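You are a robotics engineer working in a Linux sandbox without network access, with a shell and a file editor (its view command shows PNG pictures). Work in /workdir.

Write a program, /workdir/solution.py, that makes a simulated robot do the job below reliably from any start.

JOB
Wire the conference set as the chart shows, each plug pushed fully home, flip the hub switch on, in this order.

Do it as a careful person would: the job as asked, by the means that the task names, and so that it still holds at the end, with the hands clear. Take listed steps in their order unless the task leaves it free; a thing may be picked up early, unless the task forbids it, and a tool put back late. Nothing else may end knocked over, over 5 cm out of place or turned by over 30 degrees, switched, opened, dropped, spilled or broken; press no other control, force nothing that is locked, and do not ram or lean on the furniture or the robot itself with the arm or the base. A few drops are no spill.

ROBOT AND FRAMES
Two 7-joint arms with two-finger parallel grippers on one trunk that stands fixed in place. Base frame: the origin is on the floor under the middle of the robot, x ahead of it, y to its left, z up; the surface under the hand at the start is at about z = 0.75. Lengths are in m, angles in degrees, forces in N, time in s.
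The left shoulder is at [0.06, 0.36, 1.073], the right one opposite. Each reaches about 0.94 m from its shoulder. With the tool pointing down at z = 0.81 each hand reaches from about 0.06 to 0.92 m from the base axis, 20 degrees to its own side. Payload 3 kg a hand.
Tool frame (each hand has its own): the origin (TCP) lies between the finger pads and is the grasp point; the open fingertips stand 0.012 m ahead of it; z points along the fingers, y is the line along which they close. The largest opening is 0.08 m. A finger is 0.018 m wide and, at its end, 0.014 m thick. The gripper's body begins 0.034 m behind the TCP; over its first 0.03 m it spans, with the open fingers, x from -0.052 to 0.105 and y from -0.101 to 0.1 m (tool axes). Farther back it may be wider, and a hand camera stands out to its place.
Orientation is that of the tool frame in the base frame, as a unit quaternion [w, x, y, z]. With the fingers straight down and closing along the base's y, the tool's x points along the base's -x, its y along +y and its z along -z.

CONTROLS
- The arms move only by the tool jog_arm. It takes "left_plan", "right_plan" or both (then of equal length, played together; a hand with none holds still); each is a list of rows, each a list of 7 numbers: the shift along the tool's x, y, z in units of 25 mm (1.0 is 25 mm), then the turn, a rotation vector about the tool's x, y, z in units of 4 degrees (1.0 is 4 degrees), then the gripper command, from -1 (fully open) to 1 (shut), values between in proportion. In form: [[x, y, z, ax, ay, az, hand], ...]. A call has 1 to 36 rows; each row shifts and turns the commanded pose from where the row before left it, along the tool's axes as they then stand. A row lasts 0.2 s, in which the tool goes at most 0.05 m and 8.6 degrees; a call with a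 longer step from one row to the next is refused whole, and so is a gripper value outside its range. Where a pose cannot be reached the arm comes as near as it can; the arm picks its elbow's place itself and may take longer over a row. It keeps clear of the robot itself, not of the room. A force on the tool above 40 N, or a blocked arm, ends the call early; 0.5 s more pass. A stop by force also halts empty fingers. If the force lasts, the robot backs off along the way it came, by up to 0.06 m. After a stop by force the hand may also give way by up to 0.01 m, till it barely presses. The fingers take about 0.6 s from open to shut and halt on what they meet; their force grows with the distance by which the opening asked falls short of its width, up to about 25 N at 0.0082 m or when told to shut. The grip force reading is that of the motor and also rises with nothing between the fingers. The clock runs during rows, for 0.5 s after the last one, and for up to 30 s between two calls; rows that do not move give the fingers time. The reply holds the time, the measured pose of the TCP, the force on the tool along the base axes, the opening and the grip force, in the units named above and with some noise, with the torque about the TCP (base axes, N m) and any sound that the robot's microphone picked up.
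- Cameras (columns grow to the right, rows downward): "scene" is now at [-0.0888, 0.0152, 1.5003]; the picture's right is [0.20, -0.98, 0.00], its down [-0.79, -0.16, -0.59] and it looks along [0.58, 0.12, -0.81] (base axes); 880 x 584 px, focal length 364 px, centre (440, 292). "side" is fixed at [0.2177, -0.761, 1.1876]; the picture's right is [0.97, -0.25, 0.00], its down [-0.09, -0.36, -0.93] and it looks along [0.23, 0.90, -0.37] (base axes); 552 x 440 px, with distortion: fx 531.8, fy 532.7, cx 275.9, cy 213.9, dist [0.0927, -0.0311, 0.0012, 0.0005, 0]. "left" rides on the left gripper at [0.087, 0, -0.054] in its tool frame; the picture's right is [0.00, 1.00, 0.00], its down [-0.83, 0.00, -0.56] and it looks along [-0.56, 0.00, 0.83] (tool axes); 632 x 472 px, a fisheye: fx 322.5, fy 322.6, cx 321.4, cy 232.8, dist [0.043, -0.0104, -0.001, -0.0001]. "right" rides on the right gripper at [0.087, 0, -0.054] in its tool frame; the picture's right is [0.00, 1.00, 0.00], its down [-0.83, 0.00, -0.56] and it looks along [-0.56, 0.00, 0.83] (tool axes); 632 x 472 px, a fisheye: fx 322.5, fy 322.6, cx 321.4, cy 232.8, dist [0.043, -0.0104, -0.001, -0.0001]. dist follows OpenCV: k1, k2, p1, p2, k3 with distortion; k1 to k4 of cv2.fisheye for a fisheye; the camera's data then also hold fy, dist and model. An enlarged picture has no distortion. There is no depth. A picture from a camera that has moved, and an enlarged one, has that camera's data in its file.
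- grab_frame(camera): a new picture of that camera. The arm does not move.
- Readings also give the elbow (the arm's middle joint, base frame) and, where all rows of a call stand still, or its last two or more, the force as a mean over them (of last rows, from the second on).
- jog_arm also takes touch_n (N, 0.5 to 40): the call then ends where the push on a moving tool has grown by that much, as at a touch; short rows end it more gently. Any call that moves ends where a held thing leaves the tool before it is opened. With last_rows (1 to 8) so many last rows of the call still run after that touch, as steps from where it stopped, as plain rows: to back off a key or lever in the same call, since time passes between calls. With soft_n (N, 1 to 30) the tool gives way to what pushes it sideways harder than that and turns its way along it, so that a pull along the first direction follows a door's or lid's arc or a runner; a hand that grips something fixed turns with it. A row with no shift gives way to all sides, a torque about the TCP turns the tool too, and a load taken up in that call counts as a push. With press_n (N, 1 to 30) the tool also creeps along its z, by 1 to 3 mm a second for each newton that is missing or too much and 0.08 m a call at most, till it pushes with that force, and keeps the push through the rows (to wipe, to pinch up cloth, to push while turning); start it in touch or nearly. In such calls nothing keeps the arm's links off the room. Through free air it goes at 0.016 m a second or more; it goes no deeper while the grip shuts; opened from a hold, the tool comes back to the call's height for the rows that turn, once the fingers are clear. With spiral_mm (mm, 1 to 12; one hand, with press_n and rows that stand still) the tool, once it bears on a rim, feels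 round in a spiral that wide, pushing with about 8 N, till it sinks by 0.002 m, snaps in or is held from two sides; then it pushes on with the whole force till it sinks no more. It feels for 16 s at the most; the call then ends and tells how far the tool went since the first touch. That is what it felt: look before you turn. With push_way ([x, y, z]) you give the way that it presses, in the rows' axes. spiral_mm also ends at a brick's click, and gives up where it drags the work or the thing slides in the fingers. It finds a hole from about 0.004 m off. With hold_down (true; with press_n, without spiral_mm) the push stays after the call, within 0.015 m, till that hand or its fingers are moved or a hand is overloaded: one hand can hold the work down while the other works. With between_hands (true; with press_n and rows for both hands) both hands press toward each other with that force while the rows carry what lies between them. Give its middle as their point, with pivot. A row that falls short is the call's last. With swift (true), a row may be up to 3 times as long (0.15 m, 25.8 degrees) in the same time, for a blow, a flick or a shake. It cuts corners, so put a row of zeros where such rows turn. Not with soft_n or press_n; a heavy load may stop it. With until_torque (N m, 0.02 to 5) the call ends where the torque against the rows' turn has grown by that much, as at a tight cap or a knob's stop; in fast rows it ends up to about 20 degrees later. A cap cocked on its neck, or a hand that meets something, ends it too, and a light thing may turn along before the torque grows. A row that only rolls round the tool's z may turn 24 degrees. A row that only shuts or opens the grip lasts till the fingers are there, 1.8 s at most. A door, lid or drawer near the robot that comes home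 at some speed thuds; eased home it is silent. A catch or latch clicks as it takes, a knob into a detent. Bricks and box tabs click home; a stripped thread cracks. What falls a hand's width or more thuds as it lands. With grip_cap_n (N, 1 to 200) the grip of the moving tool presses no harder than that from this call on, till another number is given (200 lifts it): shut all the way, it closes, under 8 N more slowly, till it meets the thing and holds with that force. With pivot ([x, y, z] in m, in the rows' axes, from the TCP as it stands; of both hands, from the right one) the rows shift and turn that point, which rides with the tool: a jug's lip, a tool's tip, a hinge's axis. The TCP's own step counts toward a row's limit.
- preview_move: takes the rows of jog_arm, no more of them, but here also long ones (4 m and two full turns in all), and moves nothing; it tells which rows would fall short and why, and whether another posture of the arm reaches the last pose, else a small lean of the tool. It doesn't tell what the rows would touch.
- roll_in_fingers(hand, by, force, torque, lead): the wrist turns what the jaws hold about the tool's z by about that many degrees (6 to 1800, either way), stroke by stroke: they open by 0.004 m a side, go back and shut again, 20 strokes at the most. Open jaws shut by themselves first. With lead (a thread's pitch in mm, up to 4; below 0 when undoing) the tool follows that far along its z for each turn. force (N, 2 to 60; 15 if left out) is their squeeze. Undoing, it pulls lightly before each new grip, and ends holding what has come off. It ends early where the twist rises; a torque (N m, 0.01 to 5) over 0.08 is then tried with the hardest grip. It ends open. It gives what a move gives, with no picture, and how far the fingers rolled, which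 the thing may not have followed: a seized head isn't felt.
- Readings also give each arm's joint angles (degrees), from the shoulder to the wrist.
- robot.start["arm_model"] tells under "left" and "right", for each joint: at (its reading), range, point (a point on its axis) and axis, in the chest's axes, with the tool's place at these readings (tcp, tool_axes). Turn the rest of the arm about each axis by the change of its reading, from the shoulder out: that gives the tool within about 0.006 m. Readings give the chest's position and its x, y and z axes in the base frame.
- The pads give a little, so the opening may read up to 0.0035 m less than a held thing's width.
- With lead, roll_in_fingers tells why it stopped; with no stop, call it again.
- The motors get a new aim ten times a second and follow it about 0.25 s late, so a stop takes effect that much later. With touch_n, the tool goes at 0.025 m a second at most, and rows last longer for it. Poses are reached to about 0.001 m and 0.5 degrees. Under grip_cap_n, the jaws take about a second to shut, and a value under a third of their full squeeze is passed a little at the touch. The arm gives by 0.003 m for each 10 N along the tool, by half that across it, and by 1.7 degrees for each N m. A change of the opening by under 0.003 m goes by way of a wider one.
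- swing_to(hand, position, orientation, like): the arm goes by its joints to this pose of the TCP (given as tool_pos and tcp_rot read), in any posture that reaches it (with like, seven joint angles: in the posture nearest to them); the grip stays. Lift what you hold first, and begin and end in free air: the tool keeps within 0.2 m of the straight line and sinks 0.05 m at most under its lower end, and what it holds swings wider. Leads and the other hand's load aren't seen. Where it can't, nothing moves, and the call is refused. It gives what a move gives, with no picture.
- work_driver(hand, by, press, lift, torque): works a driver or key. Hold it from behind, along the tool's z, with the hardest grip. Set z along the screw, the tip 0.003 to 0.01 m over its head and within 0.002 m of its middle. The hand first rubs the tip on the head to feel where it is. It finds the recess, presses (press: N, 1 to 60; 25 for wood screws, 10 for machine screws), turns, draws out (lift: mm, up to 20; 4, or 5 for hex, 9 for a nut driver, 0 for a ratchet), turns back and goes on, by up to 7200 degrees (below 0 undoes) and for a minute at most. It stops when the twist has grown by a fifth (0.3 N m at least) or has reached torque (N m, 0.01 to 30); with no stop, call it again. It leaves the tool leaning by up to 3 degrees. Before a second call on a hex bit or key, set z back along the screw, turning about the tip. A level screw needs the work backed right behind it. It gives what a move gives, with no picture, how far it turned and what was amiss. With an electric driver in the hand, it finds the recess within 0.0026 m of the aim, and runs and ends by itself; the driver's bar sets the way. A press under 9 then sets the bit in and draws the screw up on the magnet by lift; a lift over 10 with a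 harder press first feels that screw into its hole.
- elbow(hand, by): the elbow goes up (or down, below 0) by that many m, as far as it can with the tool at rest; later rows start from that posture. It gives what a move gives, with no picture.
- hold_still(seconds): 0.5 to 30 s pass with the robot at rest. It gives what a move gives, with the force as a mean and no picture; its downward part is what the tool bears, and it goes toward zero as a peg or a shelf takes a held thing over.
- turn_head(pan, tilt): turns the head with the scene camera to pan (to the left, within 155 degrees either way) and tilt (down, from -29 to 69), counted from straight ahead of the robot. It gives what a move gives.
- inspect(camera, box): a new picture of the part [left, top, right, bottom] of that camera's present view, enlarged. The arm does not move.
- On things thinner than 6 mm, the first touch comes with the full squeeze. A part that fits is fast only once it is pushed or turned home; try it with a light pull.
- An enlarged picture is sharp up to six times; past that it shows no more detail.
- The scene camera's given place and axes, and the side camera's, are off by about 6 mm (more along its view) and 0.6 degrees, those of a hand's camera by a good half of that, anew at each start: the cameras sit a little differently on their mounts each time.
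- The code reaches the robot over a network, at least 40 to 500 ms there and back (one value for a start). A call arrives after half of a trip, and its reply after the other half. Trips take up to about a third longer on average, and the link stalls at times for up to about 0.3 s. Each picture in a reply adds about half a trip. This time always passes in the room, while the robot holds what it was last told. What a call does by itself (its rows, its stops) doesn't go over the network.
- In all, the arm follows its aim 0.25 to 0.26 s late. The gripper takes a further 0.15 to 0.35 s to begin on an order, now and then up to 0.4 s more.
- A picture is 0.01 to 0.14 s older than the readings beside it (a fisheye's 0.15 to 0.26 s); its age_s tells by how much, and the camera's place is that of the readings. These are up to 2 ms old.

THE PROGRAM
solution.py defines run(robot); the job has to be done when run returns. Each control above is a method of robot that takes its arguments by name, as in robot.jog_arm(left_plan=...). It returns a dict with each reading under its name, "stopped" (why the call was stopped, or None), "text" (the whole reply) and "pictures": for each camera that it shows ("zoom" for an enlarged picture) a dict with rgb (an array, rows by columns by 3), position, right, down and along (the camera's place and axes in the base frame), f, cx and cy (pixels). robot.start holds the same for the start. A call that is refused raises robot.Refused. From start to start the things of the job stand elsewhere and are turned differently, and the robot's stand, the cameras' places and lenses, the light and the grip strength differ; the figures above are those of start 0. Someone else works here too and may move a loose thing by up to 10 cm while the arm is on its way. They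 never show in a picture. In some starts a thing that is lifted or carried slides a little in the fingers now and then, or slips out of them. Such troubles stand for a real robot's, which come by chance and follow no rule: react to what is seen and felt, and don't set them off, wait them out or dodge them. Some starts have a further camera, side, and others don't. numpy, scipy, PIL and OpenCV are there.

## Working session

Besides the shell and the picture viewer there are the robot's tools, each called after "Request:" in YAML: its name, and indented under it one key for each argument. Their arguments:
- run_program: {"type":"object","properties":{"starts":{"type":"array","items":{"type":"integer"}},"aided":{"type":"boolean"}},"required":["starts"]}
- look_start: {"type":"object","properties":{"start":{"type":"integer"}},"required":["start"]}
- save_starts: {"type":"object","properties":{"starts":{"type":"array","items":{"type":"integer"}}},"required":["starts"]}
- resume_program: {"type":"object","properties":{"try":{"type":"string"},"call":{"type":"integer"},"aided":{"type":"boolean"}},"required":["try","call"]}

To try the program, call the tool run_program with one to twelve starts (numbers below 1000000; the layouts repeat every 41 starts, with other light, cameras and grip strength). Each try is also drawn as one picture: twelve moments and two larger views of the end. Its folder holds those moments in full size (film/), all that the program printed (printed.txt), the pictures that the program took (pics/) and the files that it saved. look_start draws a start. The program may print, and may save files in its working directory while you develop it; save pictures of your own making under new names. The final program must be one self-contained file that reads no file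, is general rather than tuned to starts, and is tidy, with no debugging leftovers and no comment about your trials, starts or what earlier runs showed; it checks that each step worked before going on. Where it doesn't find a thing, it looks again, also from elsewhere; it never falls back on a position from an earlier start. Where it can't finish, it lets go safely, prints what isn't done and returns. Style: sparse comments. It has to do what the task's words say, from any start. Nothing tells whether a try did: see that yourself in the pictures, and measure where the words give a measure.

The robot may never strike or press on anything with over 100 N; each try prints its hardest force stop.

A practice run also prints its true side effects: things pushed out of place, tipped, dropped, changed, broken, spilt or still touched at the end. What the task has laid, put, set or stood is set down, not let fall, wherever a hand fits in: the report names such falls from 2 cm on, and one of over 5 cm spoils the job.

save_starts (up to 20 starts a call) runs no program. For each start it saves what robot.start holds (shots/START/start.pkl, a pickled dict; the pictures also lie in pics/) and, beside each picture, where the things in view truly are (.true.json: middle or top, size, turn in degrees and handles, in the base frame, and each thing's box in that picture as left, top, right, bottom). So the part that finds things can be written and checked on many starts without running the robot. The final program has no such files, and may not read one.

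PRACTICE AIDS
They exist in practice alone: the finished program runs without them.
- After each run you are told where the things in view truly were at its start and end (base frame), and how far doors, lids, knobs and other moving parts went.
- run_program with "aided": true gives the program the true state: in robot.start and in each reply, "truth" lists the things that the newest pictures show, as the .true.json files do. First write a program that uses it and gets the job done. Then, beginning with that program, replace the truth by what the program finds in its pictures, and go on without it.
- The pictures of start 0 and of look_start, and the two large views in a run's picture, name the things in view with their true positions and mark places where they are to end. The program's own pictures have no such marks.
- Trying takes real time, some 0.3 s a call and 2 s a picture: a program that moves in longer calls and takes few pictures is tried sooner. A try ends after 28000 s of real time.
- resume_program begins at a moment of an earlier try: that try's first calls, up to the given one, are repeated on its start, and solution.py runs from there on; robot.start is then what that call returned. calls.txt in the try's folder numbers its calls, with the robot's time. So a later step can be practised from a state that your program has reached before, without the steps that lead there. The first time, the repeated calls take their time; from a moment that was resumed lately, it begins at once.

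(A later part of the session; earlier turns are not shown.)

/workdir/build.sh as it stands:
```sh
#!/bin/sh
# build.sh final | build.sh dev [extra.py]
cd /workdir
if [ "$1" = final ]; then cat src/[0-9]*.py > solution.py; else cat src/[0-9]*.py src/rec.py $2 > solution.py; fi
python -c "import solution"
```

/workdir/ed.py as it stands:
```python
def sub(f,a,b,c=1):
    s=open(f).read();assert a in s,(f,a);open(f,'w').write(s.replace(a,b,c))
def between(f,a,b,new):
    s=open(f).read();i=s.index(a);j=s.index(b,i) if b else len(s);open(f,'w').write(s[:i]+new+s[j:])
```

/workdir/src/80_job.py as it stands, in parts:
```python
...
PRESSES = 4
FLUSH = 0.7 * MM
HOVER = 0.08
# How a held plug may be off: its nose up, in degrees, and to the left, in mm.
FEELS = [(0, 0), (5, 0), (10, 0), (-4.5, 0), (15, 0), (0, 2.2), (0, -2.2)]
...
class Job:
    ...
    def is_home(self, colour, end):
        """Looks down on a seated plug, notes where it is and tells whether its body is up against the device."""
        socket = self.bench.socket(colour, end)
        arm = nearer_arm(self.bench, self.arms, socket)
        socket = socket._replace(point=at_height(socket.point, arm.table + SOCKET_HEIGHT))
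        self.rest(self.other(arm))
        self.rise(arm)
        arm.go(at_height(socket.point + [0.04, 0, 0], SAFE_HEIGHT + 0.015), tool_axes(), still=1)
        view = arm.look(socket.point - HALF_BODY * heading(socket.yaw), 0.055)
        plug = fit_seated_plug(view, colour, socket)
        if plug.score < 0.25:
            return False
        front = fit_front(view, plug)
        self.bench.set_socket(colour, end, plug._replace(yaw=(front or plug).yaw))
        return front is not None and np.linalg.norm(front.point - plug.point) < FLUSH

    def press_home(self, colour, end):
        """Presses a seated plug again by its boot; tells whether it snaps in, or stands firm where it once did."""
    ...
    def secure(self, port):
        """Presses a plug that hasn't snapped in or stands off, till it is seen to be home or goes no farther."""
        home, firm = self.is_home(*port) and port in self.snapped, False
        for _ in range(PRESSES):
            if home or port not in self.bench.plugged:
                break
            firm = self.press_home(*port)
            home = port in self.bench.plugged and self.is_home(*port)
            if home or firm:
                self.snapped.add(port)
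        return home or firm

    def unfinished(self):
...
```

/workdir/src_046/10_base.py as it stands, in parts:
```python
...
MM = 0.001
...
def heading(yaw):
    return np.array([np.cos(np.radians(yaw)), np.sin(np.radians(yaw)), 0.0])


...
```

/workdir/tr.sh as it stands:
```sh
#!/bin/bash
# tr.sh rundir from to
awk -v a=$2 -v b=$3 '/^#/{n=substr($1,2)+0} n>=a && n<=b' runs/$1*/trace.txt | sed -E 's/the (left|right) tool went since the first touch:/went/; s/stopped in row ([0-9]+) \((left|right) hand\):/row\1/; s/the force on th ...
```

Request:
run_program:
  starts: [34,37,32]
  aided: true

```text
start 34: the program ran to its end; ended at 514 s after 299 calls; force stops 0; side effects: none; picture: runs/048_start34/film.png
truly, at the start (base frame, m): black lead middle [0.298, 0.328, 0.752]; black plug middle [0.429, 0.378, 0.756], turned -84.0 degrees; black plug middle [0.437, 0.307, 0.756], turned -84.0 degrees; white lead middle [0.331, -0.197, 0.752]; white plug middle [0.442, -0.112, 0.755], turned -67.0 degrees; white plug middle [0.47, -0.178, 0.755], turned -67.0 degrees; red lead middle [0.361, -0.083, 0.752]; red plug middle [0.468, 0.01, 0.756], turned -64.0 degrees; red plug middle [0.5, -0.055, 0.756], turned -64.0 degrees; blue lead middle [0.401, 0.209, 0.752]; blue plug middle [0.534, 0.259, 0.756], turned -84.0 degrees; blue plug middle [0.541, 0.188, 0.756], turned -84.0 degrees; green lead middle [0.297, -0.31, 0.752]; green plug middle [0.437, -0.286, 0.756], turned -95.0 degrees; green plug middle [0.43, -0.358, 0.756], turned -95.0 degrees; hub switch middle [0.615, -0.042, 0.814], slid to 0.0 (shut 0.0, open 0.012)
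truly, at the end (base frame, m): black lead middle [0.298, 0.328, 0.752]; black plug middle [0.429, 0.378, 0.756], turned -84.0 degrees; black plug middle [0.437, 0.307, 0.756], turned -84.0 degrees; white lead middle [0.458, 0.19, 0.763]; white plug middle [0.574, 0.314, 0.781], turned -97.0 degrees; white plug middle [0.579, 0.05, 0.781], turned -90.0 degrees; red lead middle [0.416, 0.074, 0.752]; red plug middle [0.511, -0.001, 0.756], turned -148.0 degrees; red plug middle [0.503, -0.051, 0.756], turned -130.0 degrees; blue lead middle [0.401, 0.211, 0.752]; blue plug middle [0.534, 0.259, 0.756], turned -84.0 degrees; blue plug middle [0.541, 0.188, 0.756], turned -84.0 degrees; green lead middle [0.455, -0.188, 0.762]; green plug middle [0.581, -0.064, 0.781], turned -89.0 degrees; green plug middle [0.581, -0.311, 0.782], turned -90.0 degrees; hub switch middle [0.63, -0.042, 0.814], slid to -0.0 (shut 0.0, open 0.012)
truly, parts that move: hub switch slides from 0 (shut) to 12 (open) mm: 0 at the start, 0 to 0 on the way, -0 at the end
19:whi- 32:whi~relay lay_down 49:whi in | 65:whi in | 81:gre in | 96:gre~relay lay_down 112:gre in | 
 ('green', 'device') gre84/-0.1 (0|-0) => gre80/0.9 (7|4) Rpress_home gre84/-0.0 (-0|-0) True
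 ('green', 'hub') gre83/0.0 (-3|-3) => gre82/0.6 (-7|-3) True
 ('white', 'device') whi88/0.3 (0|0) => whi87/0.8 (-9|-7) Rpress_home whi87/0.4 (0|0) True
 ('white', 'hub') whi83/0.1 (-3|-3) => whi84/1.0 (-7|-3) Rpress_home whi83/-0.2 (-4|-5) True
 ('green', 'device') gre85/-0.3 (-0|-0) => gre81/1.5 (8|3) Rpress_home gre85/0.1 (0|-0) True
 ('green', 'hub') gre82/0.6 (-6|-5) => gre83/0.9 (-3|-5) Rpress_home gre84/0.6 (0|0) True
 ('white', 'device') whi88/0.2 (0|0) => whi87/0.6 (-8|-8) True
 ('white', 'hub') whi82/-0.1 (0|0) => whi83/1.4 (-4|0) Rpress_home whi84/0.2 (-0|-0) TrueNot done: black lead at the device, black lead at the hub, red lead at the device, red lead at the hub, blue lead at the device, blue lead at the hub, hub switch
clock 514.1 calls 299

start 37: the program ran to its end; ended at 474 s after 274 calls; force stops 0; side effects: none; picture: runs/048_start37/film.png
truly, at the start (base frame, m): black lead middle [0.372, 0.37, 0.752]; black plug middle [0.512, 0.363, 0.756], turned -108.0 degrees; black plug middle [0.49, 0.295, 0.756], turned -108.0 degrees; white lead middle [0.383, -0.206, 0.752]; white plug middle [0.516, -0.163, 0.755], turned -87.0 degrees; white plug middle [0.52, -0.235, 0.755], turned -87.0 degrees; red lead middle [0.382, 0.073, 0.752]; red plug middle [0.509, 0.112, 0.756], turned -96.0 degrees; red plug middle [0.528, 0.04, 0.756], turned -86.0 degrees; blue lead middle [0.294, 0.142, 0.752]; blue plug middle [0.434, 0.16, 0.756], turned -97.0 degrees; blue plug middle [0.425, 0.089, 0.756], turned -97.0 degrees; green lead middle [0.313, -0.341, 0.752]; green plug middle [0.424, -0.255, 0.756], turned -67.0 degrees; green plug middle [0.453, -0.319, 0.756], turned -66.0 degrees; hub switch middle [0.612, -0.051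, 0.814], slid to 0.0 (shut 0.0, open 0.012)
truly, at the end (base frame, m): black lead middle [0.372, 0.37, 0.752]; black plug middle [0.512, 0.363, 0.756], turned -108.0 degrees; black plug middle [0.49, 0.295, 0.756], turned -108.0 degrees; white lead middle [0.45, 0.154, 0.763]; white plug middle [0.573, 0.265, 0.781], turned -75.0 degrees; white plug middle [0.579, 0.041, 0.781], turned -90.0 degrees; red lead middle [0.382, 0.073, 0.752]; red plug middle [0.509, 0.112, 0.756], turned -96.0 degrees; red plug middle [0.528, 0.04, 0.756], turned -86.0 degrees; blue lead middle [0.294, 0.142, 0.752]; blue plug middle [0.434, 0.161, 0.756], turned -99.0 degrees; blue plug middle [0.425, 0.088, 0.756], turned -98.0 degrees; green lead middle [0.456, -0.197, 0.762]; green plug middle [0.581, -0.073, 0.782], turned -90.0 degrees; green plug middle [0.581, -0.322, 0.782], turned -90.0 degrees; hub switch middle [0.63, -0.051, 0.814], slid to 0.0 (shut 0.0, open 0.012)
truly, parts that move: hub switch slides from 0 (shut) to 12 (open) mm: 0 at the start, 0 to 0 on the way, 0 at the end
19:whi Rin | 37:whi in | 53:gre in | 68:gre~relay lay_down 87:gre in | 
 ('green', 'device') gre82/0.0 (-3|-3) => gre77/0.8 (-9|-11) Rpress_home gre82/0.4 (0|-0) True
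 ('green', 'hub') gre83/0.6 (-3|-1) => gre82/0.9 (-5|-1) Rpress_home gre84/0.4 (1|2) True
 ('white', 'device') whi88/0.3 (0|0) => whi79/0.6 (9|9) True
 ('white', 'hub') whi85/0.1 (2|2) => whi83/1.3 (6|3) Rpress_home whi86/0.6 (-2|-0) True
 ('green', 'device') gre85/0.4 (0|-0) => gre81/1.0 (6|3) Rpress_home gre85/0.0 (-0|-0) True
 ('green', 'hub') gre84/0.3 (-0|-0) => gre82/0.9 (-3|-0) Rpress_home gre84/0.4 (-1|-0) True
 ('white', 'device') whi84/0.6 (10|9) => whi80/0.6 (16|14) True
 ('white', 'hub') whi85/0.6 (-2|-0) => whi86/1.0 (2|-0) Rpress_home whi87/0.2 (-0|-0) TrueNot done: black lead at the device, black lead at the hub, red lead at the device, red lead at the hub, blue lead at the device, blue lead at the hub, hub switch
clock 473.5 calls 274

start 32: the program ran to its end; ended at 499 s after 265 calls; force stops 0; side effects: none; picture: runs/048_start32/film.png
truly, at the start (base frame, m): black lead middle [0.344, 0.467, 0.752]; black plug middle [0.479, 0.502, 0.756], turned -90.0 degrees; black plug middle [0.479, 0.43, 0.756], turned -90.0 degrees; white lead middle [0.378, -0.046, 0.752]; white plug middle [0.516, -0.026, 0.755], turned -97.0 degrees; white plug middle [0.507, -0.097, 0.755], turned -97.0 degrees; red lead middle [0.372, 0.129, 0.752]; red plug middle [0.51, 0.163, 0.756], turned -91.0 degrees; red plug middle [0.509, 0.091, 0.756], turned -91.0 degrees; blue lead middle [0.395, 0.267, 0.752]; blue plug middle [0.514, 0.345, 0.756], turned -71.0 degrees; blue plug middle [0.536, 0.276, 0.756], turned -72.0 degrees; green lead middle [0.37, -0.272, 0.752]; green plug middle [0.477, -0.18, 0.756], turned -64.0 degrees; green plug middle [0.509, -0.245, 0.756], turned -64.0 degrees; hub switch middle [0.615, 0.053, 0.814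], slid to 0.0 (shut 0.0, open 0.012)
truly, at the end (base frame, m): black lead middle [0.344, 0.467, 0.752]; black plug middle [0.479, 0.502, 0.756], turned -90.0 degrees; black plug middle [0.479, 0.43, 0.756], turned -90.0 degrees; white lead middle [0.453, 0.264, 0.764]; white plug middle [0.576, 0.387, 0.781], turned -83.0 degrees; white plug middle [0.579, 0.146, 0.781], turned -90.0 degrees; red lead middle [0.372, 0.129, 0.752]; red plug middle [0.51, 0.163, 0.756], turned -91.0 degrees; red plug middle [0.509, 0.091, 0.756], turned -91.0 degrees; blue lead middle [0.395, 0.267, 0.752]; blue plug middle [0.514, 0.345, 0.756], turned -72.0 degrees; blue plug middle [0.536, 0.276, 0.756], turned -72.0 degrees; green lead middle [0.453, -0.082, 0.762]; green plug middle [0.581, 0.032, 0.782], turned -90.0 degrees; green plug middle [0.581, -0.192, 0.782], turned -91.0 degrees; hub switch middle [0.63, 0.054, 0.814], slid to 0.0 (shut 0.0, open 0.012)
truly, parts that move: hub switch slides from 0 (shut) to 12 (open) mm: 0 at the start, 0 to 0 on the way, 0 at the end
18:whi in | 34:whi in | 50:gre in | 66:gre in | 
 ('green', 'device') gre84/0.1 (-1|-0) => gre78/1.1 (-8|-4) Rpress_home gre84/-0.1 (0|0) True
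 ('green', 'hub') gre83/0.0 (-3|-3) => gre81/0.9 (-7|-3) Rpress_home gre84/0.1 (2|2) True
 ('white', 'device') whi89/-0.1 (0|0) => whi83/1.3 (13|6) Rpress_home whi89/0.2 (0|0) True
 ('white', 'hub') whi83/0.0 (2|2) => whi82/1.1 (-1|2) Rpress_home whi83/0.3 (-0|0) True
 ('green', 'device') gre84/-0.1 (0|0) => gre78/0.9 (9|5) Rpress_home gre83/0.2 (-1|0) True
 ('green', 'hub') gre84/0.1 (1|0) => gre83/1.1 (2|0) Rpress_home gre85/0.2 (0|0) True
 ('white', 'device') whi89/0.2 (1|0) => whi84/0.7 (8|5) True
 ('white', 'hub') whi85/0.3 (0|0) => whi81/1.1 (3|0) Rpress_home whi82/0.1 (0|0) TrueNot done: black lead at the device, black lead at the hub, red lead at the device, red lead at the hub, blue lead at the device, blue lead at the hub, hub switch
clock 498.6 calls 265
```

```bash
cd /workdir && python - <<'E'
from ed import sub
sub('src/80_job.py','''        return front is not None and np.linalg.norm(front.point - plug.point) < FLUSH
''','''        if front is None:
            return False
        gap = (front.point - plug.point) @ heading(plug.yaw)
        if gap > CATCH_PLAY:
            self.snapped.discard((colour, end))
        return abs(gap) < FLUSH
''')
sub('src/80_job.py','''            firm = self.press_home(*port)
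            home = port in self.bench.plugged and self.is_home(*port)
            if home or firm:
                self.snapped.add(port)
        return home or firm
''','''            if firm := self.press_home(*port):
                self.snapped.add(port)
            if home := port in self.bench.plugged and self.is_home(*port):
                self.snapped.add(port)
        return home or firm and port in self.snapped
''')
sub('src/80_job.py','FLUSH = 0.7 * MM\n','FLUSH = 0.7 * MM\nCATCH_PLAY = 2 * MM\n')
E
grep -o "\[STOP[^]]*\]" runs/03[5-9]_*/printed.txt runs/04*/printed.txt | sed 's/runs.//; s/.printed.txt//' | cut -c1-120
```

```text
036_start84:[STOP 84 rise he held thing left the tool; the commanded po]
036_start87:[STOP 48 set_fingers  limit at 40 ]
037_start125:[STOP 309 set_fingers  limit at 40 ]
037_start129:[STOP 232 set_fingers  limit at 40 ]
037_start129:[STOP 294 push_by_boot the held thing left the tool; the commanded p]
040_start135:[STOP 116 carry_block he force on the tool passed its limit at 40 N]
040_start136:[STOP 63 carry_block he force on the tool passed its limit at 40 N]
040_start137:[STOP 176 set_fingers  limit at 40 ]
040_start166:[STOP 113 set_fingers   limit at 40]
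041_start164:[STOP 63 carry_block he force on the tool passed its limit at 40 N]
041_start171:[STOP 55 carry_block  limit at 40 ]
041_start176:[STOP 114 carry_block he force on the tool passed its limit at 40 N]
041_start177:[STOP 63 carry_block he force on the tool passed its limit at 40 N]
041_start179:[STOP 62 carry_block  limit at 40 ]
042_start212:[STOP 55 carry_block he force on the tool passed its limit at 40 N]
042_start217:[STOP 116 carry_block he force on the tool passed its limit at 40 N]
042_start218:[STOP 63 carry_block he force on the tool passed its limit at 40 N]
043_start30:[STOP 110 set_fingers   limit at 40]
```

```bash
cd /workdir && for x in "036_start87 48" "037_start125 309" "037_start129 232" "040_start137 176" "040_start166 113" "043_start30 110"; do set -- $x; echo "== $x"; ./tr.sh $1 $(($2-2)) $(($2+2)) | grep -v "fit_\|best_tow" | cut -c1-170; done
python - <<'E'
import glob,pickle,numpy as np,collections
import solution
import sys; sys.modules['__main__'].__dict__.update(solution.__dict__)
rows=[]
for f in sorted(glob.glob('runs/04[0-7]_*/trace.txt')):
    for l in open(f):
        if l.startswith('#') and 'set_fingers' in l and ('touch' in l or 'limit' in l):
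            z=float(l.split('[')[1].split(']')[0].split()[2]); F=eval(l.split('F ')[1].split(' w')[0])
            rows.append((z,F[2],'limit' in l))
r=np.array(rows);print(len(r),r[:,2].sum());print(np.percentile(r[:,0],[0,5,25,50,75,95,100]),np.percentile(r[:,1],[0,5,25,50,75,95,100]))
E
```

```text
== 036_start87 48
#47 91.3 l set_fingers [412.8 361.9 778.3] F [-0.4, 0.9, 0.3] w 0.0218 
#48 94.5 l set_fingers [412.8 362. 762.9] F [0.1, 0.5, 0.4] w 0.0218 row12 LIMIT 40 N 
#49 95.4 l set_fingers [412.8 361.9 762.5] F [-0.8, 0.2, 0.4] w 0.0218 
#50 96.8 l pick_up [412.8 361.9 762.5] F [-1.3, -0.7, -0.5] w 0.0109 
== 037_start125 309
#308 643.5 l set_fingers [263.1 -73.5 777.7] F [-0.6, -0.2, 0.3] w 0.0138 
#309 646.2 l set_fingers [263.5 -74. 762.6] F [0.5, 0.0, 0.6] w 0.0138 row11 LIMIT 40 N 
#310 647.1 l set_fingers [263.5 -74. 762.6] F [-0.1, -0.3, -0.5] w 0.0138 
#311 648.3 l pull_out [263.5 -74. 762.7] F [0.2, -0.4, -0.1] w 0.003 
== 037_start129 232
#231 480.2 l set_fingers [394.7 353.5 778.7] F [1.0, 0.0, -0.2] w 0.0144 
#232 483.0 l set_fingers [395.8 354. 762.4] F [0.3, 0.6, -0.3] w 0.0144 row12 LIMIT 40 N 
#233 483.9 l set_fingers [395.8 354. 762.4] F [0.5, 0.0, -0.4] w 0.0144 
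#234 484.9 l pull_out [395.9 354. 762.4] F [0.1, -0.1, 0.4] w 0.0031 
== 040_start137 176
#175 354.5 l set_fingers [347.6 144.3 779.4] F [0.3, -0.2, -0.4] w 0.0144 
#176 357.3 l set_fingers [346.6 142.8 762.4] F [-0.4, -0.2, -1.0] w 0.0144 row11 LIMIT 40 N 
#177 358.2 l set_fingers [346.5 142.9 762.4] F [0.5, -0.9, 0.0] w 0.0144 
#178 359.3 l pull_out [346.5 142.9 762.4] F [0.1, -0.4, 0.4] w 0.0021 
== 040_start166 113
#112 226.5 r set_fingers [ 400.4 -272.5 777.5] F [0.2, 0.1, 0.9] w 0.0257 
#113 229.5 r set_fingers [ 401.1 -272.4 762.4] F [-0.8, 0.4, 0.2] w 0.0257 row12 LIMIT 40 N 
#114 230.4 r set_fingers [ 401.1 -272.4 762.4] F [-0.6, -0.1, 0.2] w 0.0257 
#115 231.7 r pick_up [ 401.1 -272.4 762.4] F [0.1, 0.0, 0.5] w 0.0153 
== 043_start30 110
#109 215.0 r set_fingers [ 372.6 -158.7 778.9] F [-0.4, -0.2, 1.4] w 0.0258 
#110 218.2 r set_fingers [ 372.9 -158.8 762.5] F [0.7, -0.2, 0.1] w 0.0258 row13 LIMIT 40 N 
#111 219.0 r set_fingers [ 372.8 -158.8 762.3] F [0.4, -1.0, 0.5] w 0.0258 
#112 220.2 r pick_up [ 372.4 -159.1 762.3] F [-0.6, -0.4, -0.4] w 0.0156 
209 3.0
[762.   762.1  762.3  762.4  763.4  767.26 776.3 ] [-1.  -0.6 -0.1  0.2  0.6  1.4  2.5]
```

```bash
cd /workdir && ./build.sh final && awk 'length>120' solution.py; grep -c "pickle\|Rec" solution.py; diff final_046.py solution.py; cp solution.py final_049.py
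```

```text
0
1001c1001
< def rocking_path(place, axes, mouth, yaw, lean):
---
> def rocking_path(bench, place, axes, mouth, yaw, lean):
1003a1004,1005
>     # The hub doesn't turn under a push near the corner with which it meets the rail.
>     turn = 0 if 0.02 < np.sign(yaw) * (bench.middle - mouth[1]) < 0.1 else -yaw
1006c1008
<         square, rock = frame(-yaw * min(1, 1.5 * share)), frame(size * np.cos(angle), -size * np.sin(angle))
---
>         square, rock = frame(turn * min(1, 1.5 * share)), frame(size * np.cos(angle), -size * np.sin(angle))
1374a1377,1379
> PRESSES = 4
> FLUSH = 0.7 * MM
> CATCH_PLAY = 2 * MM
1583c1588,1589
<                 arm.press(rocking_path(arm.aim, arm.aim_axes, arm.aim - frame(arm.yaw) @ grip.hold, arm.yaw, lean), 14)
---
>                 mouth = arm.aim - frame(arm.yaw) @ grip.hold
>                 arm.press(rocking_path(self.bench, arm.aim, arm.aim_axes, mouth, arm.yaw, lean), 14)
1676c1682,1687
<         return front is not None and np.linalg.norm(front.point - plug.point) < 0.9 * MM
---
>         if front is None:
>             return False
>         gap = (front.point - plug.point) @ heading(plug.yaw)
>         if gap > CATCH_PLAY:
>             self.snapped.discard((colour, end))
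>         return abs(gap) < FLUSH
1697,1700c1708,1713
<         """Presses a plug that hasn't snapped in or stands off; again if its device turns under the push."""
<         for pressed in range(3):
<             if port in self.bench.plugged and (self.is_home(*port) and (pressed or port in self.snapped)
<                                                or self.press_home(*port)):
---
>         """Presses a plug that hasn't snapped in or stands off, till it is seen to be home or goes no farther."""
>         home, firm = self.is_home(*port) and port in self.snapped, False
>         for _ in range(PRESSES):
>             if home or port not in self.bench.plugged:
>                 break
>             if firm := self.press_home(*port):
1702,1703c1715,1717
<                 return True
<         return False
---
>             if home := port in self.bench.plugged and self.is_home(*port):
>                 self.snapped.add(port)
>         return home or firm and port in self.snapped
```

Request:
run_program:
  starts: [66,67,70,72,75,78,79,80,187,246,253,259]

```text
start 66: the program ran to its end; ended at 563 s after 300 calls; force stops 0; side effects: conf white lead a on the floor; conf white lead b on the floor; picture: runs/049_start66/film.png
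truly, at the start (base frame, m): black lead middle [0.298, 0.307, 0.752]; black plug middle [0.427, 0.252, 0.756], turned -128.0 degrees; black plug middle [0.382, 0.195, 0.756], turned -128.0 degrees; white lead middle [0.372, -0.201, 0.752]; white plug middle [0.499, -0.144, 0.755], turned -80.0 degrees; white plug middle [0.511, -0.215, 0.755], turned -81.0 degrees; red lead middle [0.377, -0.025, 0.752]; red plug middle [0.477, 0.075, 0.756], turned -60.0 degrees; red plug middle [0.514, 0.013, 0.756], turned -60.0 degrees; blue lead middle [0.398, 0.207, 0.756]; blue plug middle [0.524, 0.26, 0.756], turned -79.0 degrees; blue plug middle [0.538, 0.19, 0.756], turned -79.0 degrees; green lead middle [0.329, -0.395, 0.752]; green plug middle [0.427, -0.294, 0.756], turned -59.0 degrees; green plug middle [0.464, -0.355, 0.756], turned -59.0 degrees; hub switch middle [0.617, -0.041, 0.814], slid to 0.0 (shut 0.0, open 0.012)
truly, at the end (base frame, m): black lead middle [0.465, 0.247, 0.765]; black plug middle [0.579, 0.403, 0.782], turned -90.0 degrees; black plug middle [0.577, 0.091, 0.782], turned -92.0 degrees; white lead middle [0.331, -0.255, 0.003]; white plug middle [0.249, -0.237, 0.005], turned 25.0 degrees; white plug middle [0.211, -0.126, 0.005], turned 67.0 degrees; red lead middle [0.445, 0.103, 0.763]; red plug middle [0.581, 0.185, 0.782], turned -89.0 degrees; red plug middle [0.575, 0.015, 0.782], turned -93.0 degrees; blue lead middle [0.443, -0.09, 0.766]; blue plug middle [0.573, -0.023, 0.782], turned -93.0 degrees; blue plug middle [0.578, -0.17, 0.782], turned -85.0 degrees; green lead middle [0.448, -0.174, 0.764]; green plug middle [0.57, -0.06, 0.782], turned -94.0 degrees; green plug middle [0.581, -0.291, 0.782], turned -91.0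 degrees; hub switch middle [0.62, -0.042, 0.814], slid to 0.0 (shut 0.0, open 0.012)
truly, parts that move: hub switch slides from 0 (shut) to 12 (open) mm: 0 at the start, 0 to 0 on the way, 0 at the end
Not done: white lead at the device, white lead at the hub, hub switch

start 67: the program ran to its end; ended at 597 s after 316 calls; force stops 0; side effects: none; picture: runs/049_start67/film.png
truly, at the start (base frame, m): black lead middle [0.393, 0.357, 0.752]; black plug middle [0.523, 0.408, 0.756], turned -84.0 degrees; black plug middle [0.531, 0.336, 0.756], turned -84.0 degrees; white lead middle [0.383, -0.203, 0.754]; white plug middle [0.472, -0.099, 0.755], turned -55.0 degrees; white plug middle [0.514, -0.158, 0.755], turned -55.0 degrees; red lead middle [0.383, 0.035, 0.753]; red plug middle [0.523, 0.052, 0.756], turned -96.0 degrees; red plug middle [0.514, -0.02, 0.756], turned -96.0 degrees; blue lead middle [0.282, 0.043, 0.751]; blue plug middle [0.405, 0.114, 0.757], turned -65.0 degrees; blue plug middle [0.425, 0.023, 0.756], turned -84.0 degrees; green lead middle [0.274, -0.163, 0.75]; green plug middle [0.415, -0.155, 0.756], turned -101.0 degrees; green plug middle [0.401, -0.225, 0.756], turned -101.0 degrees; hub switch middle [0.629, -0.041, 0.814], slid to 0.0 (shut 0.0, open 0.012)
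truly, at the end (base frame, m): black lead middle [0.466, 0.244, 0.764]; black plug middle [0.577, 0.405, 0.782], turned -86.0 degrees; black plug middle [0.579, 0.089, 0.782], turned -91.0 degrees; white lead middle [0.453, 0.178, 0.765]; white plug middle [0.575, 0.301, 0.782], turned -82.0 degrees; white plug middle [0.579, 0.05, 0.782], turned -90.0 degrees; red lead middle [0.451, 0.086, 0.762]; red plug middle [0.581, 0.194, 0.782], turned -90.0 degrees; red plug middle [0.581, 0.013, 0.782], turned -90.0 degrees; blue lead middle [0.448, -0.089, 0.764]; blue plug middle [0.581, -0.025, 0.782], turned -90.0 degrees; blue plug middle [0.581, -0.163, 0.782], turned -89.0 degrees; green lead middle [0.455, -0.181, 0.764]; green plug middle [0.581, -0.063, 0.782], turned -90.0 degrees; green plug middle [0.581, -0.299, 0.782], turned -90.0 degrees; hub switch middle [0.63, -0.053, 0.814], slid to 0.012 (shut 0.0, open 0.012)
truly, parts that move: hub switch slides from 0 (shut) to 12 (open) mm: 0 at the start, 0 to 12 on the way, 12 at the end
All ten plugs are home and the hub is switched on.

start 70: the program ran to its end; ended at 699 s after 343 calls; force stops 0; side effects: none; picture: runs/049_start70/film.png
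truly, at the start (base frame, m): black lead middle [0.351, 0.358, 0.754]; black plug middle [0.471, 0.429, 0.756], turned -73.0 degrees; black plug middle [0.491, 0.36, 0.756], turned -75.0 degrees; white lead middle [0.356, -0.081, 0.752]; white plug middle [0.482, -0.023, 0.755], turned -80.0 degrees; white plug middle [0.495, -0.094, 0.755], turned -80.0 degrees; red lead middle [0.385, 0.052, 0.752]; red plug middle [0.518, 0.103, 0.756], turned -84.0 degrees; red plug middle [0.526, 0.031, 0.756], turned -84.0 degrees; blue lead middle [0.333, 0.255, 0.752]; blue plug middle [0.474, 0.247, 0.756], turned -108.0 degrees; blue plug middle [0.453, 0.178, 0.756], turned -108.0 degrees; green lead middle [0.297, -0.184, 0.752]; green plug middle [0.438, -0.17, 0.756], turned -99.0 degrees; green plug middle [0.427, -0.241, 0.756], turned -99.0 degrees; hub switch middle [0.616, 0.061, 0.814], slid to 0.0 (shut 0.0, open 0.012)
truly, at the end (base frame, m): black lead middle [0.46, 0.343, 0.763]; black plug middle [0.579, 0.494, 0.781], turned -90.0 degrees; black plug middle [0.568, 0.19, 0.782], turned -87.0 degrees; white lead middle [0.454, 0.288, 0.765]; white plug middle [0.577, 0.395, 0.782], turned -90.0 degrees; white plug middle [0.57, 0.153, 0.782], turned -86.0 degrees; red lead middle [0.446, 0.204, 0.762]; red plug middle [0.581, 0.293, 0.782], turned -90.0 degrees; red plug middle [0.575, 0.115, 0.782], turned -86.0 degrees; blue lead middle [0.445, 0.006, 0.762]; blue plug middle [0.577, 0.077, 0.782], turned -86.0 degrees; blue plug middle [0.58, -0.057, 0.782], turned -92.0 degrees; green lead middle [0.455, -0.089, 0.764]; green plug middle [0.579, 0.039, 0.782], turned -86.0 degrees; green plug middle [0.579, -0.219, 0.782], turned -92.0 degrees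; hub switch middle [0.628, 0.052, 0.814], slid to 0.012 (shut 0.0, open 0.012)
truly, parts that move: hub switch slides from 0 (shut) to 12 (open) mm: 0 at the start, 0 to 12 on the way, 12 at the end
All ten plugs are home and the hub is switched on.

start 72: the program ran to its end; ended at 752 s after 325 calls; force stops 0; side effects: none; picture: runs/049_start72/film.png
truly, at the start (base frame, m): black lead middle [0.296, 0.223, 0.752]; black plug middle [0.343, 0.313, 0.756], turned -78.0 degrees; black plug middle [0.464, 0.276, 0.756], turned -60.0 degrees; white lead middle [0.377, -0.181, 0.752]; white plug middle [0.509, -0.136, 0.755], turned -86.0 degrees; white plug middle [0.514, -0.208, 0.755], turned -86.0 degrees; red lead middle [0.379, -0.008, 0.752]; red plug middle [0.478, 0.093, 0.756], turned -59.0 degrees; red plug middle [0.515, 0.031, 0.756], turned -59.0 degrees; blue lead middle [0.327, 0.201, 0.753]; blue plug middle [0.467, 0.223, 0.756], turned -94.0 degrees; blue plug middle [0.46, 0.152, 0.756], turned -96.0 degrees; green lead middle [0.399, -0.31, 0.752]; green plug middle [0.528, -0.251, 0.756], turned -80.0 degrees; green plug middle [0.54, -0.322, 0.756], turned -80.0 degrees; hub switch middle [0.629, -0.041, 0.814], slid to 0.0 (shut 0.0, open 0.012)
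truly, at the end (base frame, m): black lead middle [0.468, 0.247, 0.764]; black plug middle [0.579, 0.405, 0.782], turned -92.0 degrees; black plug middle [0.579, 0.089, 0.782], turned -90.0 degrees; white lead middle [0.454, 0.17, 0.764]; white plug middle [0.579, 0.286, 0.782], turned -90.0 degrees; white plug middle [0.579, 0.051, 0.782], turned -91.0 degrees; red lead middle [0.447, 0.091, 0.762]; red plug middle [0.58, 0.179, 0.782], turned -87.0 degrees; red plug middle [0.581, 0.013, 0.782], turned -90.0 degrees; blue lead middle [0.448, -0.086, 0.763]; blue plug middle [0.581, -0.025, 0.782], turned -90.0 degrees; blue plug middle [0.581, -0.167, 0.782], turned -90.0 degrees; green lead middle [0.453, -0.176, 0.764]; green plug middle [0.581, -0.063, 0.782], turned -90.0 degrees; green plug middle [0.581, -0.287, 0.782], turned -90.0 degrees; hub switch middle [0.63, -0.053, 0.814], slid to 0.012 (shut 0.0, open 0.012)
truly, parts that move: hub switch slides from 0 (shut) to 12 (open) mm: 0 at the start, 0 to 12 on the way, 12 at the end
All ten plugs are home and the hub is switched on.

start 75: the program ran to its end; ended at 440 s after 237 calls; force stops 0; side effects: none; picture: runs/049_start75/film.png
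truly, at the start (base frame, m): black lead middle [0.298, 0.328, 0.752]; black plug middle [0.429, 0.378, 0.756], turned -84.0 degrees; black plug middle [0.437, 0.307, 0.756], turned -84.0 degrees; white lead middle [0.331, -0.197, 0.752]; white plug middle [0.442, -0.112, 0.755], turned -67.0 degrees; white plug middle [0.47, -0.178, 0.755], turned -67.0 degrees; red lead middle [0.361, -0.083, 0.752]; red plug middle [0.468, 0.01, 0.756], turned -64.0 degrees; red plug middle [0.5, -0.055, 0.756], turned -64.0 degrees; blue lead middle [0.401, 0.209, 0.752]; blue plug middle [0.534, 0.259, 0.756], turned -84.0 degrees; blue plug middle [0.541, 0.188, 0.756], turned -84.0 degrees; green lead middle [0.297, -0.31, 0.752]; green plug middle [0.437, -0.286, 0.756], turned -95.0 degrees; green plug middle [0.43, -0.358, 0.756], turned -95.0 degrees; hub switch middle [0.615, -0.042, 0.814], slid to 0.0 (shut 0.0, open 0.012)
truly, at the end (base frame, m): black lead middle [0.461, 0.23, 0.764]; black plug middle [0.574, 0.393, 0.782], turned -78.0 degrees; black plug middle [0.576, 0.084, 0.782], turned -89.0 degrees; white lead middle [0.455, 0.173, 0.766]; white plug middle [0.579, 0.297, 0.782], turned -90.0 degrees; white plug middle [0.576, 0.046, 0.782], turned -89.0 degrees; red lead middle [0.449, 0.1, 0.762]; red plug middle [0.581, 0.203, 0.782], turned -89.0 degrees; red plug middle [0.58, 0.008, 0.782], turned -89.0 degrees; blue lead middle [0.446, -0.111, 0.764]; blue plug middle [0.58, -0.03, 0.782], turned -89.0 degrees; blue plug middle [0.581, -0.175, 0.782], turned -90.0 degrees; green lead middle [0.454, -0.186, 0.763]; green plug middle [0.58, -0.068, 0.782], turned -89.0 degrees; green plug middle [0.581, -0.307, 0.782], turned -90.0 degrees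; hub switch middle [0.629, -0.057, 0.814], slid to 0.012 (shut 0.0, open 0.012)
truly, parts that move: hub switch slides from 0 (shut) to 12 (open) mm: 0 at the start, 0 to 12 on the way, 12 at the end
All ten plugs are home and the hub is switched on.

start 78: the program ran to its end; ended at 552 s after 272 calls; force stops 0; side effects: none; picture: runs/049_start78/film.png
truly, at the start (base frame, m): black lead middle [0.372, 0.37, 0.752]; black plug middle [0.512, 0.363, 0.756], turned -108.0 degrees; black plug middle [0.49, 0.295, 0.756], turned -108.0 degrees; white lead middle [0.383, -0.206, 0.752]; white plug middle [0.516, -0.163, 0.755], turned -87.0 degrees; white plug middle [0.52, -0.235, 0.755], turned -87.0 degrees; red lead middle [0.382, 0.073, 0.752]; red plug middle [0.509, 0.112, 0.756], turned -96.0 degrees; red plug middle [0.528, 0.04, 0.756], turned -86.0 degrees; blue lead middle [0.294, 0.142, 0.752]; blue plug middle [0.434, 0.16, 0.756], turned -97.0 degrees; blue plug middle [0.425, 0.089, 0.756], turned -97.0 degrees; green lead middle [0.313, -0.341, 0.752]; green plug middle [0.424, -0.255, 0.756], turned -67.0 degrees; green plug middle [0.453, -0.319, 0.756], turned -66.0 degrees; hub switch middle [0.612, -0.051, 0.814], slid to 0.0 (shut 0.0, open 0.012)
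truly, at the end (base frame, m): black lead middle [0.464, 0.243, 0.764]; black plug middle [0.576, 0.397, 0.782], turned -91.0 degrees; black plug middle [0.573, 0.08, 0.782], turned -92.0 degrees; white lead middle [0.452, 0.172, 0.765]; white plug middle [0.579, 0.292, 0.782], turned -90.0 degrees; white plug middle [0.572, 0.042, 0.781], turned -92.0 degrees; red lead middle [0.443, 0.089, 0.762]; red plug middle [0.58, 0.163, 0.782], turned -88.0 degrees; red plug middle [0.573, 0.004, 0.782], turned -92.0 degrees; blue lead middle [0.442, -0.104, 0.765]; blue plug middle [0.572, -0.034, 0.782], turned -92.0 degrees; blue plug middle [0.579, -0.166, 0.782], turned -85.0 degrees; green lead middle [0.444, -0.19, 0.763]; green plug middle [0.57, -0.072, 0.782], turned -93.0 degrees; green plug middle [0.568, -0.316, 0.782], turned -92.0 degrees; hub switch middle [0.62, -0.063, 0.814], slid to 0.012 (shut 0.0, open 0.012)
truly, parts that move: hub switch slides from 0 (shut) to 12 (open) mm: 0 at the start, 0 to 12 on the way, 12 at the end
All ten plugs are home and the hub is switched on.

start 79: the program ran to its end; ended at 427 s after 220 calls; force stops 0; side effects: none; picture: runs/049_start79/film.png
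truly, at the start (base frame, m): black lead middle [0.317, 0.345, 0.752]; black plug middle [0.456, 0.325, 0.756], turned -113.0 degrees; black plug middle [0.428, 0.259, 0.756], turned -113.0 degrees; white lead middle [0.32, -0.174, 0.752]; white plug middle [0.428, -0.085, 0.755], turned -65.0 degrees; white plug middle [0.458, -0.151, 0.755], turned -65.0 degrees; red lead middle [0.4, 0.137, 0.752]; red plug middle [0.536, 0.095, 0.756], turned -122.0 degrees; red plug middle [0.497, 0.034, 0.756], turned -123.0 degrees; blue lead middle [0.314, 0.182, 0.753]; blue plug middle [0.456, 0.223, 0.756], turned -87.0 degrees; blue plug middle [0.446, 0.134, 0.756], turned -95.0 degrees; green lead middle [0.351, -0.315, 0.752]; green plug middle [0.474, -0.245, 0.756], turned -75.0 degrees; green plug middle [0.493, -0.314, 0.756], turned -75.0 degrees; hub switch middle [0.629, -0.041, 0.814], slid to 0.0 (shut 0.0, open 0.012)
truly, at the end (base frame, m): black lead middle [0.465, 0.242, 0.765]; black plug middle [0.575, 0.404, 0.782], turned -84.0 degrees; black plug middle [0.579, 0.089, 0.782], turned -90.0 degrees; white lead middle [0.456, 0.179, 0.765]; white plug middle [0.579, 0.3, 0.782], turned -90.0 degrees; white plug middle [0.579, 0.05, 0.782], turned -90.0 degrees; red lead middle [0.446, 0.097, 0.762]; red plug middle [0.576, 0.19, 0.782], turned -80.0 degrees; red plug middle [0.581, 0.012, 0.782], turned -90.0 degrees; blue lead middle [0.445, -0.078, 0.764]; blue plug middle [0.581, -0.026, 0.782], turned -90.0 degrees; blue plug middle [0.575, -0.16, 0.782], turned -106.0 degrees; green lead middle [0.455, -0.187, 0.763]; green plug middle [0.581, -0.063, 0.782], turned -90.0 degrees; green plug middle [0.581, -0.307, 0.782], turned -90.0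 degrees; hub switch middle [0.63, -0.054, 0.814], slid to 0.012 (shut 0.0, open 0.012)
truly, parts that move: hub switch slides from 0 (shut) to 12 (open) mm: 0 at the start, 0 to 12 on the way, 12 at the end
All ten plugs are home and the hub is switched on.

start 80: the program ran to its end; ended at 504 s after 222 calls; force stops 0; side effects: none; picture: runs/049_start80/film.png
truly, at the start (base frame, m): black lead middle [0.345, 0.488, 0.752]; black plug middle [0.478, 0.447, 0.756], turned -122.0 degrees; black plug middle [0.44, 0.386, 0.756], turned -122.0 degrees; white lead middle [0.327, -0.055, 0.752]; white plug middle [0.458, -0.006, 0.755], turned -85.0 degrees; white plug middle [0.465, -0.078, 0.755], turned -85.0 degrees; red lead middle [0.385, 0.038, 0.752]; red plug middle [0.504, 0.101, 0.756], turned -67.0 degrees; red plug middle [0.531, 0.035, 0.756], turned -67.0 degrees; blue lead middle [0.372, 0.262, 0.752]; blue plug middle [0.513, 0.272, 0.756], turned -101.0 degrees; blue plug middle [0.499, 0.201, 0.756], turned -101.0 degrees; green lead middle [0.361, -0.361, 0.752]; green plug middle [0.455, -0.256, 0.756], turned -57.0 degrees; green plug middle [0.495, -0.316, 0.756], turned -57.0 degrees; hub switch middle [0.624, 0.01, 0.814], slid to 0.0 (shut 0.0, open 0.012)
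truly, at the end (base frame, m): black lead middle [0.456, 0.288, 0.764]; black plug middle [0.566, 0.442, 0.782], turned -90.0 degrees; black plug middle [0.575, 0.139, 0.782], turned -89.0 degrees; white lead middle [0.453, 0.224, 0.766]; white plug middle [0.577, 0.346, 0.782], turned -87.0 degrees; white plug middle [0.576, 0.101, 0.782], turned -89.0 degrees; red lead middle [0.448, 0.159, 0.763]; red plug middle [0.581, 0.243, 0.782], turned -90.0 degrees; red plug middle [0.579, 0.063, 0.782], turned -89.0 degrees; blue lead middle [0.445, -0.064, 0.764]; blue plug middle [0.58, 0.025, 0.782], turned -89.0 degrees; blue plug middle [0.577, -0.126, 0.782], turned -80.0 degrees; green lead middle [0.455, -0.136, 0.763]; green plug middle [0.58, -0.013, 0.782], turned -89.0 degrees; green plug middle [0.581, -0.258, 0.782], turned -90.0 degrees; hub switch middle [0.629, -0.002, 0.814], slid to 0.012 (shut 0.0, open 0.012)
truly, parts that move: hub switch slides from 0 (shut) to 12 (open) mm: 0 at the start, 0 to 12 on the way, 12 at the end
All ten plugs are home and the hub is switched on.

start 187: the program ran to its end; ended at 729 s after 342 calls; force stops 0; side effects: none; picture: runs/049_start187/film.png
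truly, at the start (base frame, m): black lead middle [0.402, 0.351, 0.752]; black plug middle [0.527, 0.413, 0.756], turned -78.0 degrees; black plug middle [0.541, 0.343, 0.756], turned -78.0 degrees; white lead middle [0.385, -0.174, 0.752]; white plug middle [0.497, -0.091, 0.755], turned -68.0 degrees; white plug middle [0.523, -0.158, 0.755], turned -69.0 degrees; red lead middle [0.357, 0.028, 0.752]; red plug middle [0.493, 0.066, 0.756], turned -91.0 degrees; red plug middle [0.496, -0.006, 0.756], turned -91.0 degrees; blue lead middle [0.281, 0.129, 0.751]; blue plug middle [0.43, 0.175, 0.756], turned -83.0 degrees; blue plug middle [0.404, 0.109, 0.756], turned -80.0 degrees; green lead middle [0.384, -0.222, 0.754]; green plug middle [0.529, -0.254, 0.756], turned -112.0 degrees; green plug middle [0.484, -0.31, 0.756], turned -112.0 degrees; hub switch middle [0.615, -0.043, 0.814], slid to 0.0 (shut 0.0, open 0.012)
truly, at the end (base frame, m): black lead middle [0.463, 0.238, 0.764]; black plug middle [0.579, 0.396, 0.782], turned -90.0 degrees; black plug middle [0.571, 0.085, 0.782], turned -88.0 degrees; white lead middle [0.453, 0.179, 0.765]; white plug middle [0.576, 0.306, 0.782], turned -95.0 degrees; white plug middle [0.573, 0.046, 0.782], turned -88.0 degrees; red lead middle [0.448, 0.094, 0.762]; red plug middle [0.58, 0.199, 0.782], turned -93.0 degrees; red plug middle [0.577, 0.009, 0.782], turned -88.0 degrees; blue lead middle [0.448, -0.082, 0.765]; blue plug middle [0.579, -0.029, 0.782], turned -88.0 degrees; blue plug middle [0.581, -0.153, 0.782], turned -90.0 degrees; green lead middle [0.455, -0.195, 0.763]; green plug middle [0.579, -0.067, 0.782], turned -89.0 degrees; green plug middle [0.581, -0.315, 0.782], turned -90.0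 degrees; hub switch middle [0.628, -0.055, 0.814], slid to 0.012 (shut 0.0, open 0.012)
truly, parts that move: hub switch slides from 0 (shut) to 12 (open) mm: 0 at the start, 0 to 12 on the way, 12 at the end
All ten plugs are home and the hub is switched on.

start 246: the program ran to its end; ended at 493 s after 254 calls; force stops 0; side effects: none; picture: runs/049_start246/film.png
truly, at the start (base frame, m): black lead middle [0.341, 0.447, 0.752]; black plug middle [0.475, 0.407, 0.756], turned -121.0 degrees; black plug middle [0.438, 0.345, 0.756], turned -121.0 degrees; white lead middle [0.318, 0.041, 0.752]; white plug middle [0.44, 0.12, 0.755], turned -71.0 degrees; white plug middle [0.458, 0.026, 0.755], turned -82.0 degrees; red lead middle [0.39, 0.138, 0.753]; red plug middle [0.529, 0.139, 0.756], turned -99.0 degrees; red plug middle [0.517, 0.069, 0.756], turned -103.0 degrees; blue lead middle [0.372, 0.285, 0.752]; blue plug middle [0.509, 0.321, 0.756], turned -90.0 degrees; blue plug middle [0.509, 0.249, 0.756], turned -90.0 degrees; green lead middle [0.328, -0.248, 0.752]; green plug middle [0.436, -0.156, 0.756], turned -64.0 degrees; green plug middle [0.467, -0.221, 0.756], turned -64.0 degrees; hub switch middle [0.614, 0.053, 0.814], slid to 0.0 (shut 0.0, open 0.012)
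truly, at the end (base frame, m): black lead middle [0.45, 0.341, 0.764]; black plug middle [0.551, 0.503, 0.781], turned -91.0 degrees; black plug middle [0.571, 0.185, 0.782], turned -92.0 degrees; white lead middle [0.453, 0.284, 0.766]; white plug middle [0.579, 0.414, 0.782], turned -90.0 degrees; white plug middle [0.569, 0.146, 0.782], turned -92.0 degrees; red lead middle [0.443, 0.197, 0.763]; red plug middle [0.581, 0.289, 0.782], turned -89.0 degrees; red plug middle [0.571, 0.109, 0.782], turned -92.0 degrees; blue lead middle [0.441, 0.001, 0.764]; blue plug middle [0.569, 0.071, 0.782], turned -92.0 degrees; blue plug middle [0.581, -0.077, 0.782], turned -92.0 degrees; green lead middle [0.447, -0.086, 0.763]; green plug middle [0.568, 0.033, 0.782], turned -92.0 degrees; green plug middle [0.579, -0.202, 0.782], turned -89.0 degrees; hub switch middle [0.617, 0.041, 0.814], slid to 0.012 (shut 0.0, open 0.012)
truly, parts that move: hub switch slides from 0 (shut) to 12 (open) mm: 0 at the start, 0 to 12 on the way, 12 at the end
All ten plugs are home and the hub is switched on.

start 253: the program ran to its end; ended at 674 s after 323 calls; force stops 0; side effects: none; picture: runs/049_start253/film.png
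truly, at the start (base frame, m): black lead middle [0.304, 0.274, 0.752]; black plug middle [0.427, 0.342, 0.756], turned -76.0 degrees; black plug middle [0.444, 0.272, 0.756], turned -76.0 degrees; white lead middle [0.383, -0.13, 0.753]; white plug middle [0.52, -0.14, 0.755], turned -108.0 degrees; white plug middle [0.501, -0.209, 0.755], turned -109.0 degrees; red lead middle [0.371, -0.028, 0.754]; red plug middle [0.51, 0.01, 0.756], turned -91.0 degrees; red plug middle [0.506, -0.06, 0.756], turned -88.0 degrees; blue lead middle [0.335, 0.077, 0.753]; blue plug middle [0.442, 0.173, 0.756], turned -63.0 degrees; blue plug middle [0.47, 0.107, 0.756], turned -65.0 degrees; green lead middle [0.338, -0.267, 0.752]; green plug middle [0.476, -0.299, 0.756], turned -118.0 degrees; green plug middle [0.442, -0.363, 0.756], turned -118.0 degrees; hub switch middle [0.613, -0.032, 0.814], slid to 0.0 (shut 0.0, open 0.012)
truly, at the end (base frame, m): black lead middle [0.458, 0.259, 0.764]; black plug middle [0.579, 0.41, 0.782], turned -90.0 degrees; black plug middle [0.56, 0.097, 0.782], turned -90.0 degrees; white lead middle [0.451, 0.173, 0.763]; white plug middle [0.579, 0.316, 0.781], turned -90.0 degrees; white plug middle [0.561, 0.058, 0.782], turned -88.0 degrees; red lead middle [0.444, 0.128, 0.764]; red plug middle [0.581, 0.201, 0.782], turned -90.0 degrees; red plug middle [0.565, 0.021, 0.782], turned -89.0 degrees; blue lead middle [0.442, -0.073, 0.766]; blue plug middle [0.566, -0.017, 0.782], turned -89.0 degrees; blue plug middle [0.58, -0.162, 0.782], turned -94.0 degrees; green lead middle [0.447, -0.176, 0.763]; green plug middle [0.566, -0.055, 0.782], turned -88.0 degrees; green plug middle [0.581, -0.291, 0.782], turned -91.0 degrees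; hub switch middle [0.615, -0.044, 0.814], slid to 0.012 (shut 0.0, open 0.012)
truly, parts that move: hub switch slides from 0 (shut) to 12 (open) mm: 0 at the start, 0 to 12 on the way, 12 at the end
All ten plugs are home and the hub is switched on.

start 259: the program ran to its end; ended at 574 s after 289 calls; force stops 2, the hardest at 40 N; side effects: none; picture: runs/049_start259/film.png
truly, at the start (base frame, m): black lead middle [0.38, 0.292, 0.752]; black plug middle [0.515, 0.326, 0.756], turned -91.0 degrees; black plug middle [0.514, 0.254, 0.756], turned -91.0 degrees; white lead middle [0.307, -0.086, 0.753]; white plug middle [0.439, -0.075, 0.755], turned -101.0 degrees; white plug middle [0.439, -0.151, 0.755], turned -110.0 degrees; red lead middle [0.382, -0.073, 0.753]; red plug middle [0.513, -0.017, 0.756], turned -82.0 degrees; red plug middle [0.522, -0.088, 0.756], turned -86.0 degrees; blue lead middle [0.358, 0.114, 0.752]; blue plug middle [0.47, 0.201, 0.756], turned -67.0 degrees; blue plug middle [0.498, 0.135, 0.756], turned -67.0 degrees; green lead middle [0.364, -0.287, 0.752]; green plug middle [0.504, -0.268, 0.756], turned -97.0 degrees; green plug middle [0.495, -0.339, 0.756], turned -97.0 degrees; hub switch middle [0.626, -0.034, 0.814], slid to 0.0 (shut 0.0, open 0.012)
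truly, at the end (base frame, m): black lead middle [0.464, 0.246, 0.764]; black plug middle [0.579, 0.403, 0.782], turned -90.0 degrees; black plug middle [0.575, 0.095, 0.782], turned -89.0 degrees; white lead middle [0.484, 0.186, 0.767]; white plug middle [0.576, 0.057, 0.782], turned -90.0 degrees; white plug middle [0.579, 0.307, 0.782], turned -90.0 degrees; red lead middle [0.445, 0.077, 0.762]; red plug middle [0.575, 0.18, 0.782], turned -74.0 degrees; red plug middle [0.579, 0.019, 0.782], turned -89.0 degrees; blue lead middle [0.445, -0.078, 0.764]; blue plug middle [0.58, -0.019, 0.782], turned -89.0 degrees; blue plug middle [0.578, -0.158, 0.782], turned -96.0 degrees; green lead middle [0.454, -0.177, 0.763]; green plug middle [0.58, -0.057, 0.782], turned -89.0 degrees; green plug middle [0.581, -0.298, 0.782], turned -90.0 degrees; hub switch middle [0.629, -0.046, 0.814], slid to 0.012 (shut 0.0, open 0.012)
truly, parts that move: hub switch slides from 0 (shut) to 12 (open) mm: 0 at the start, 0 to 12 on the way, 12 at the end
All ten plugs are home and the hub is switched on.
```

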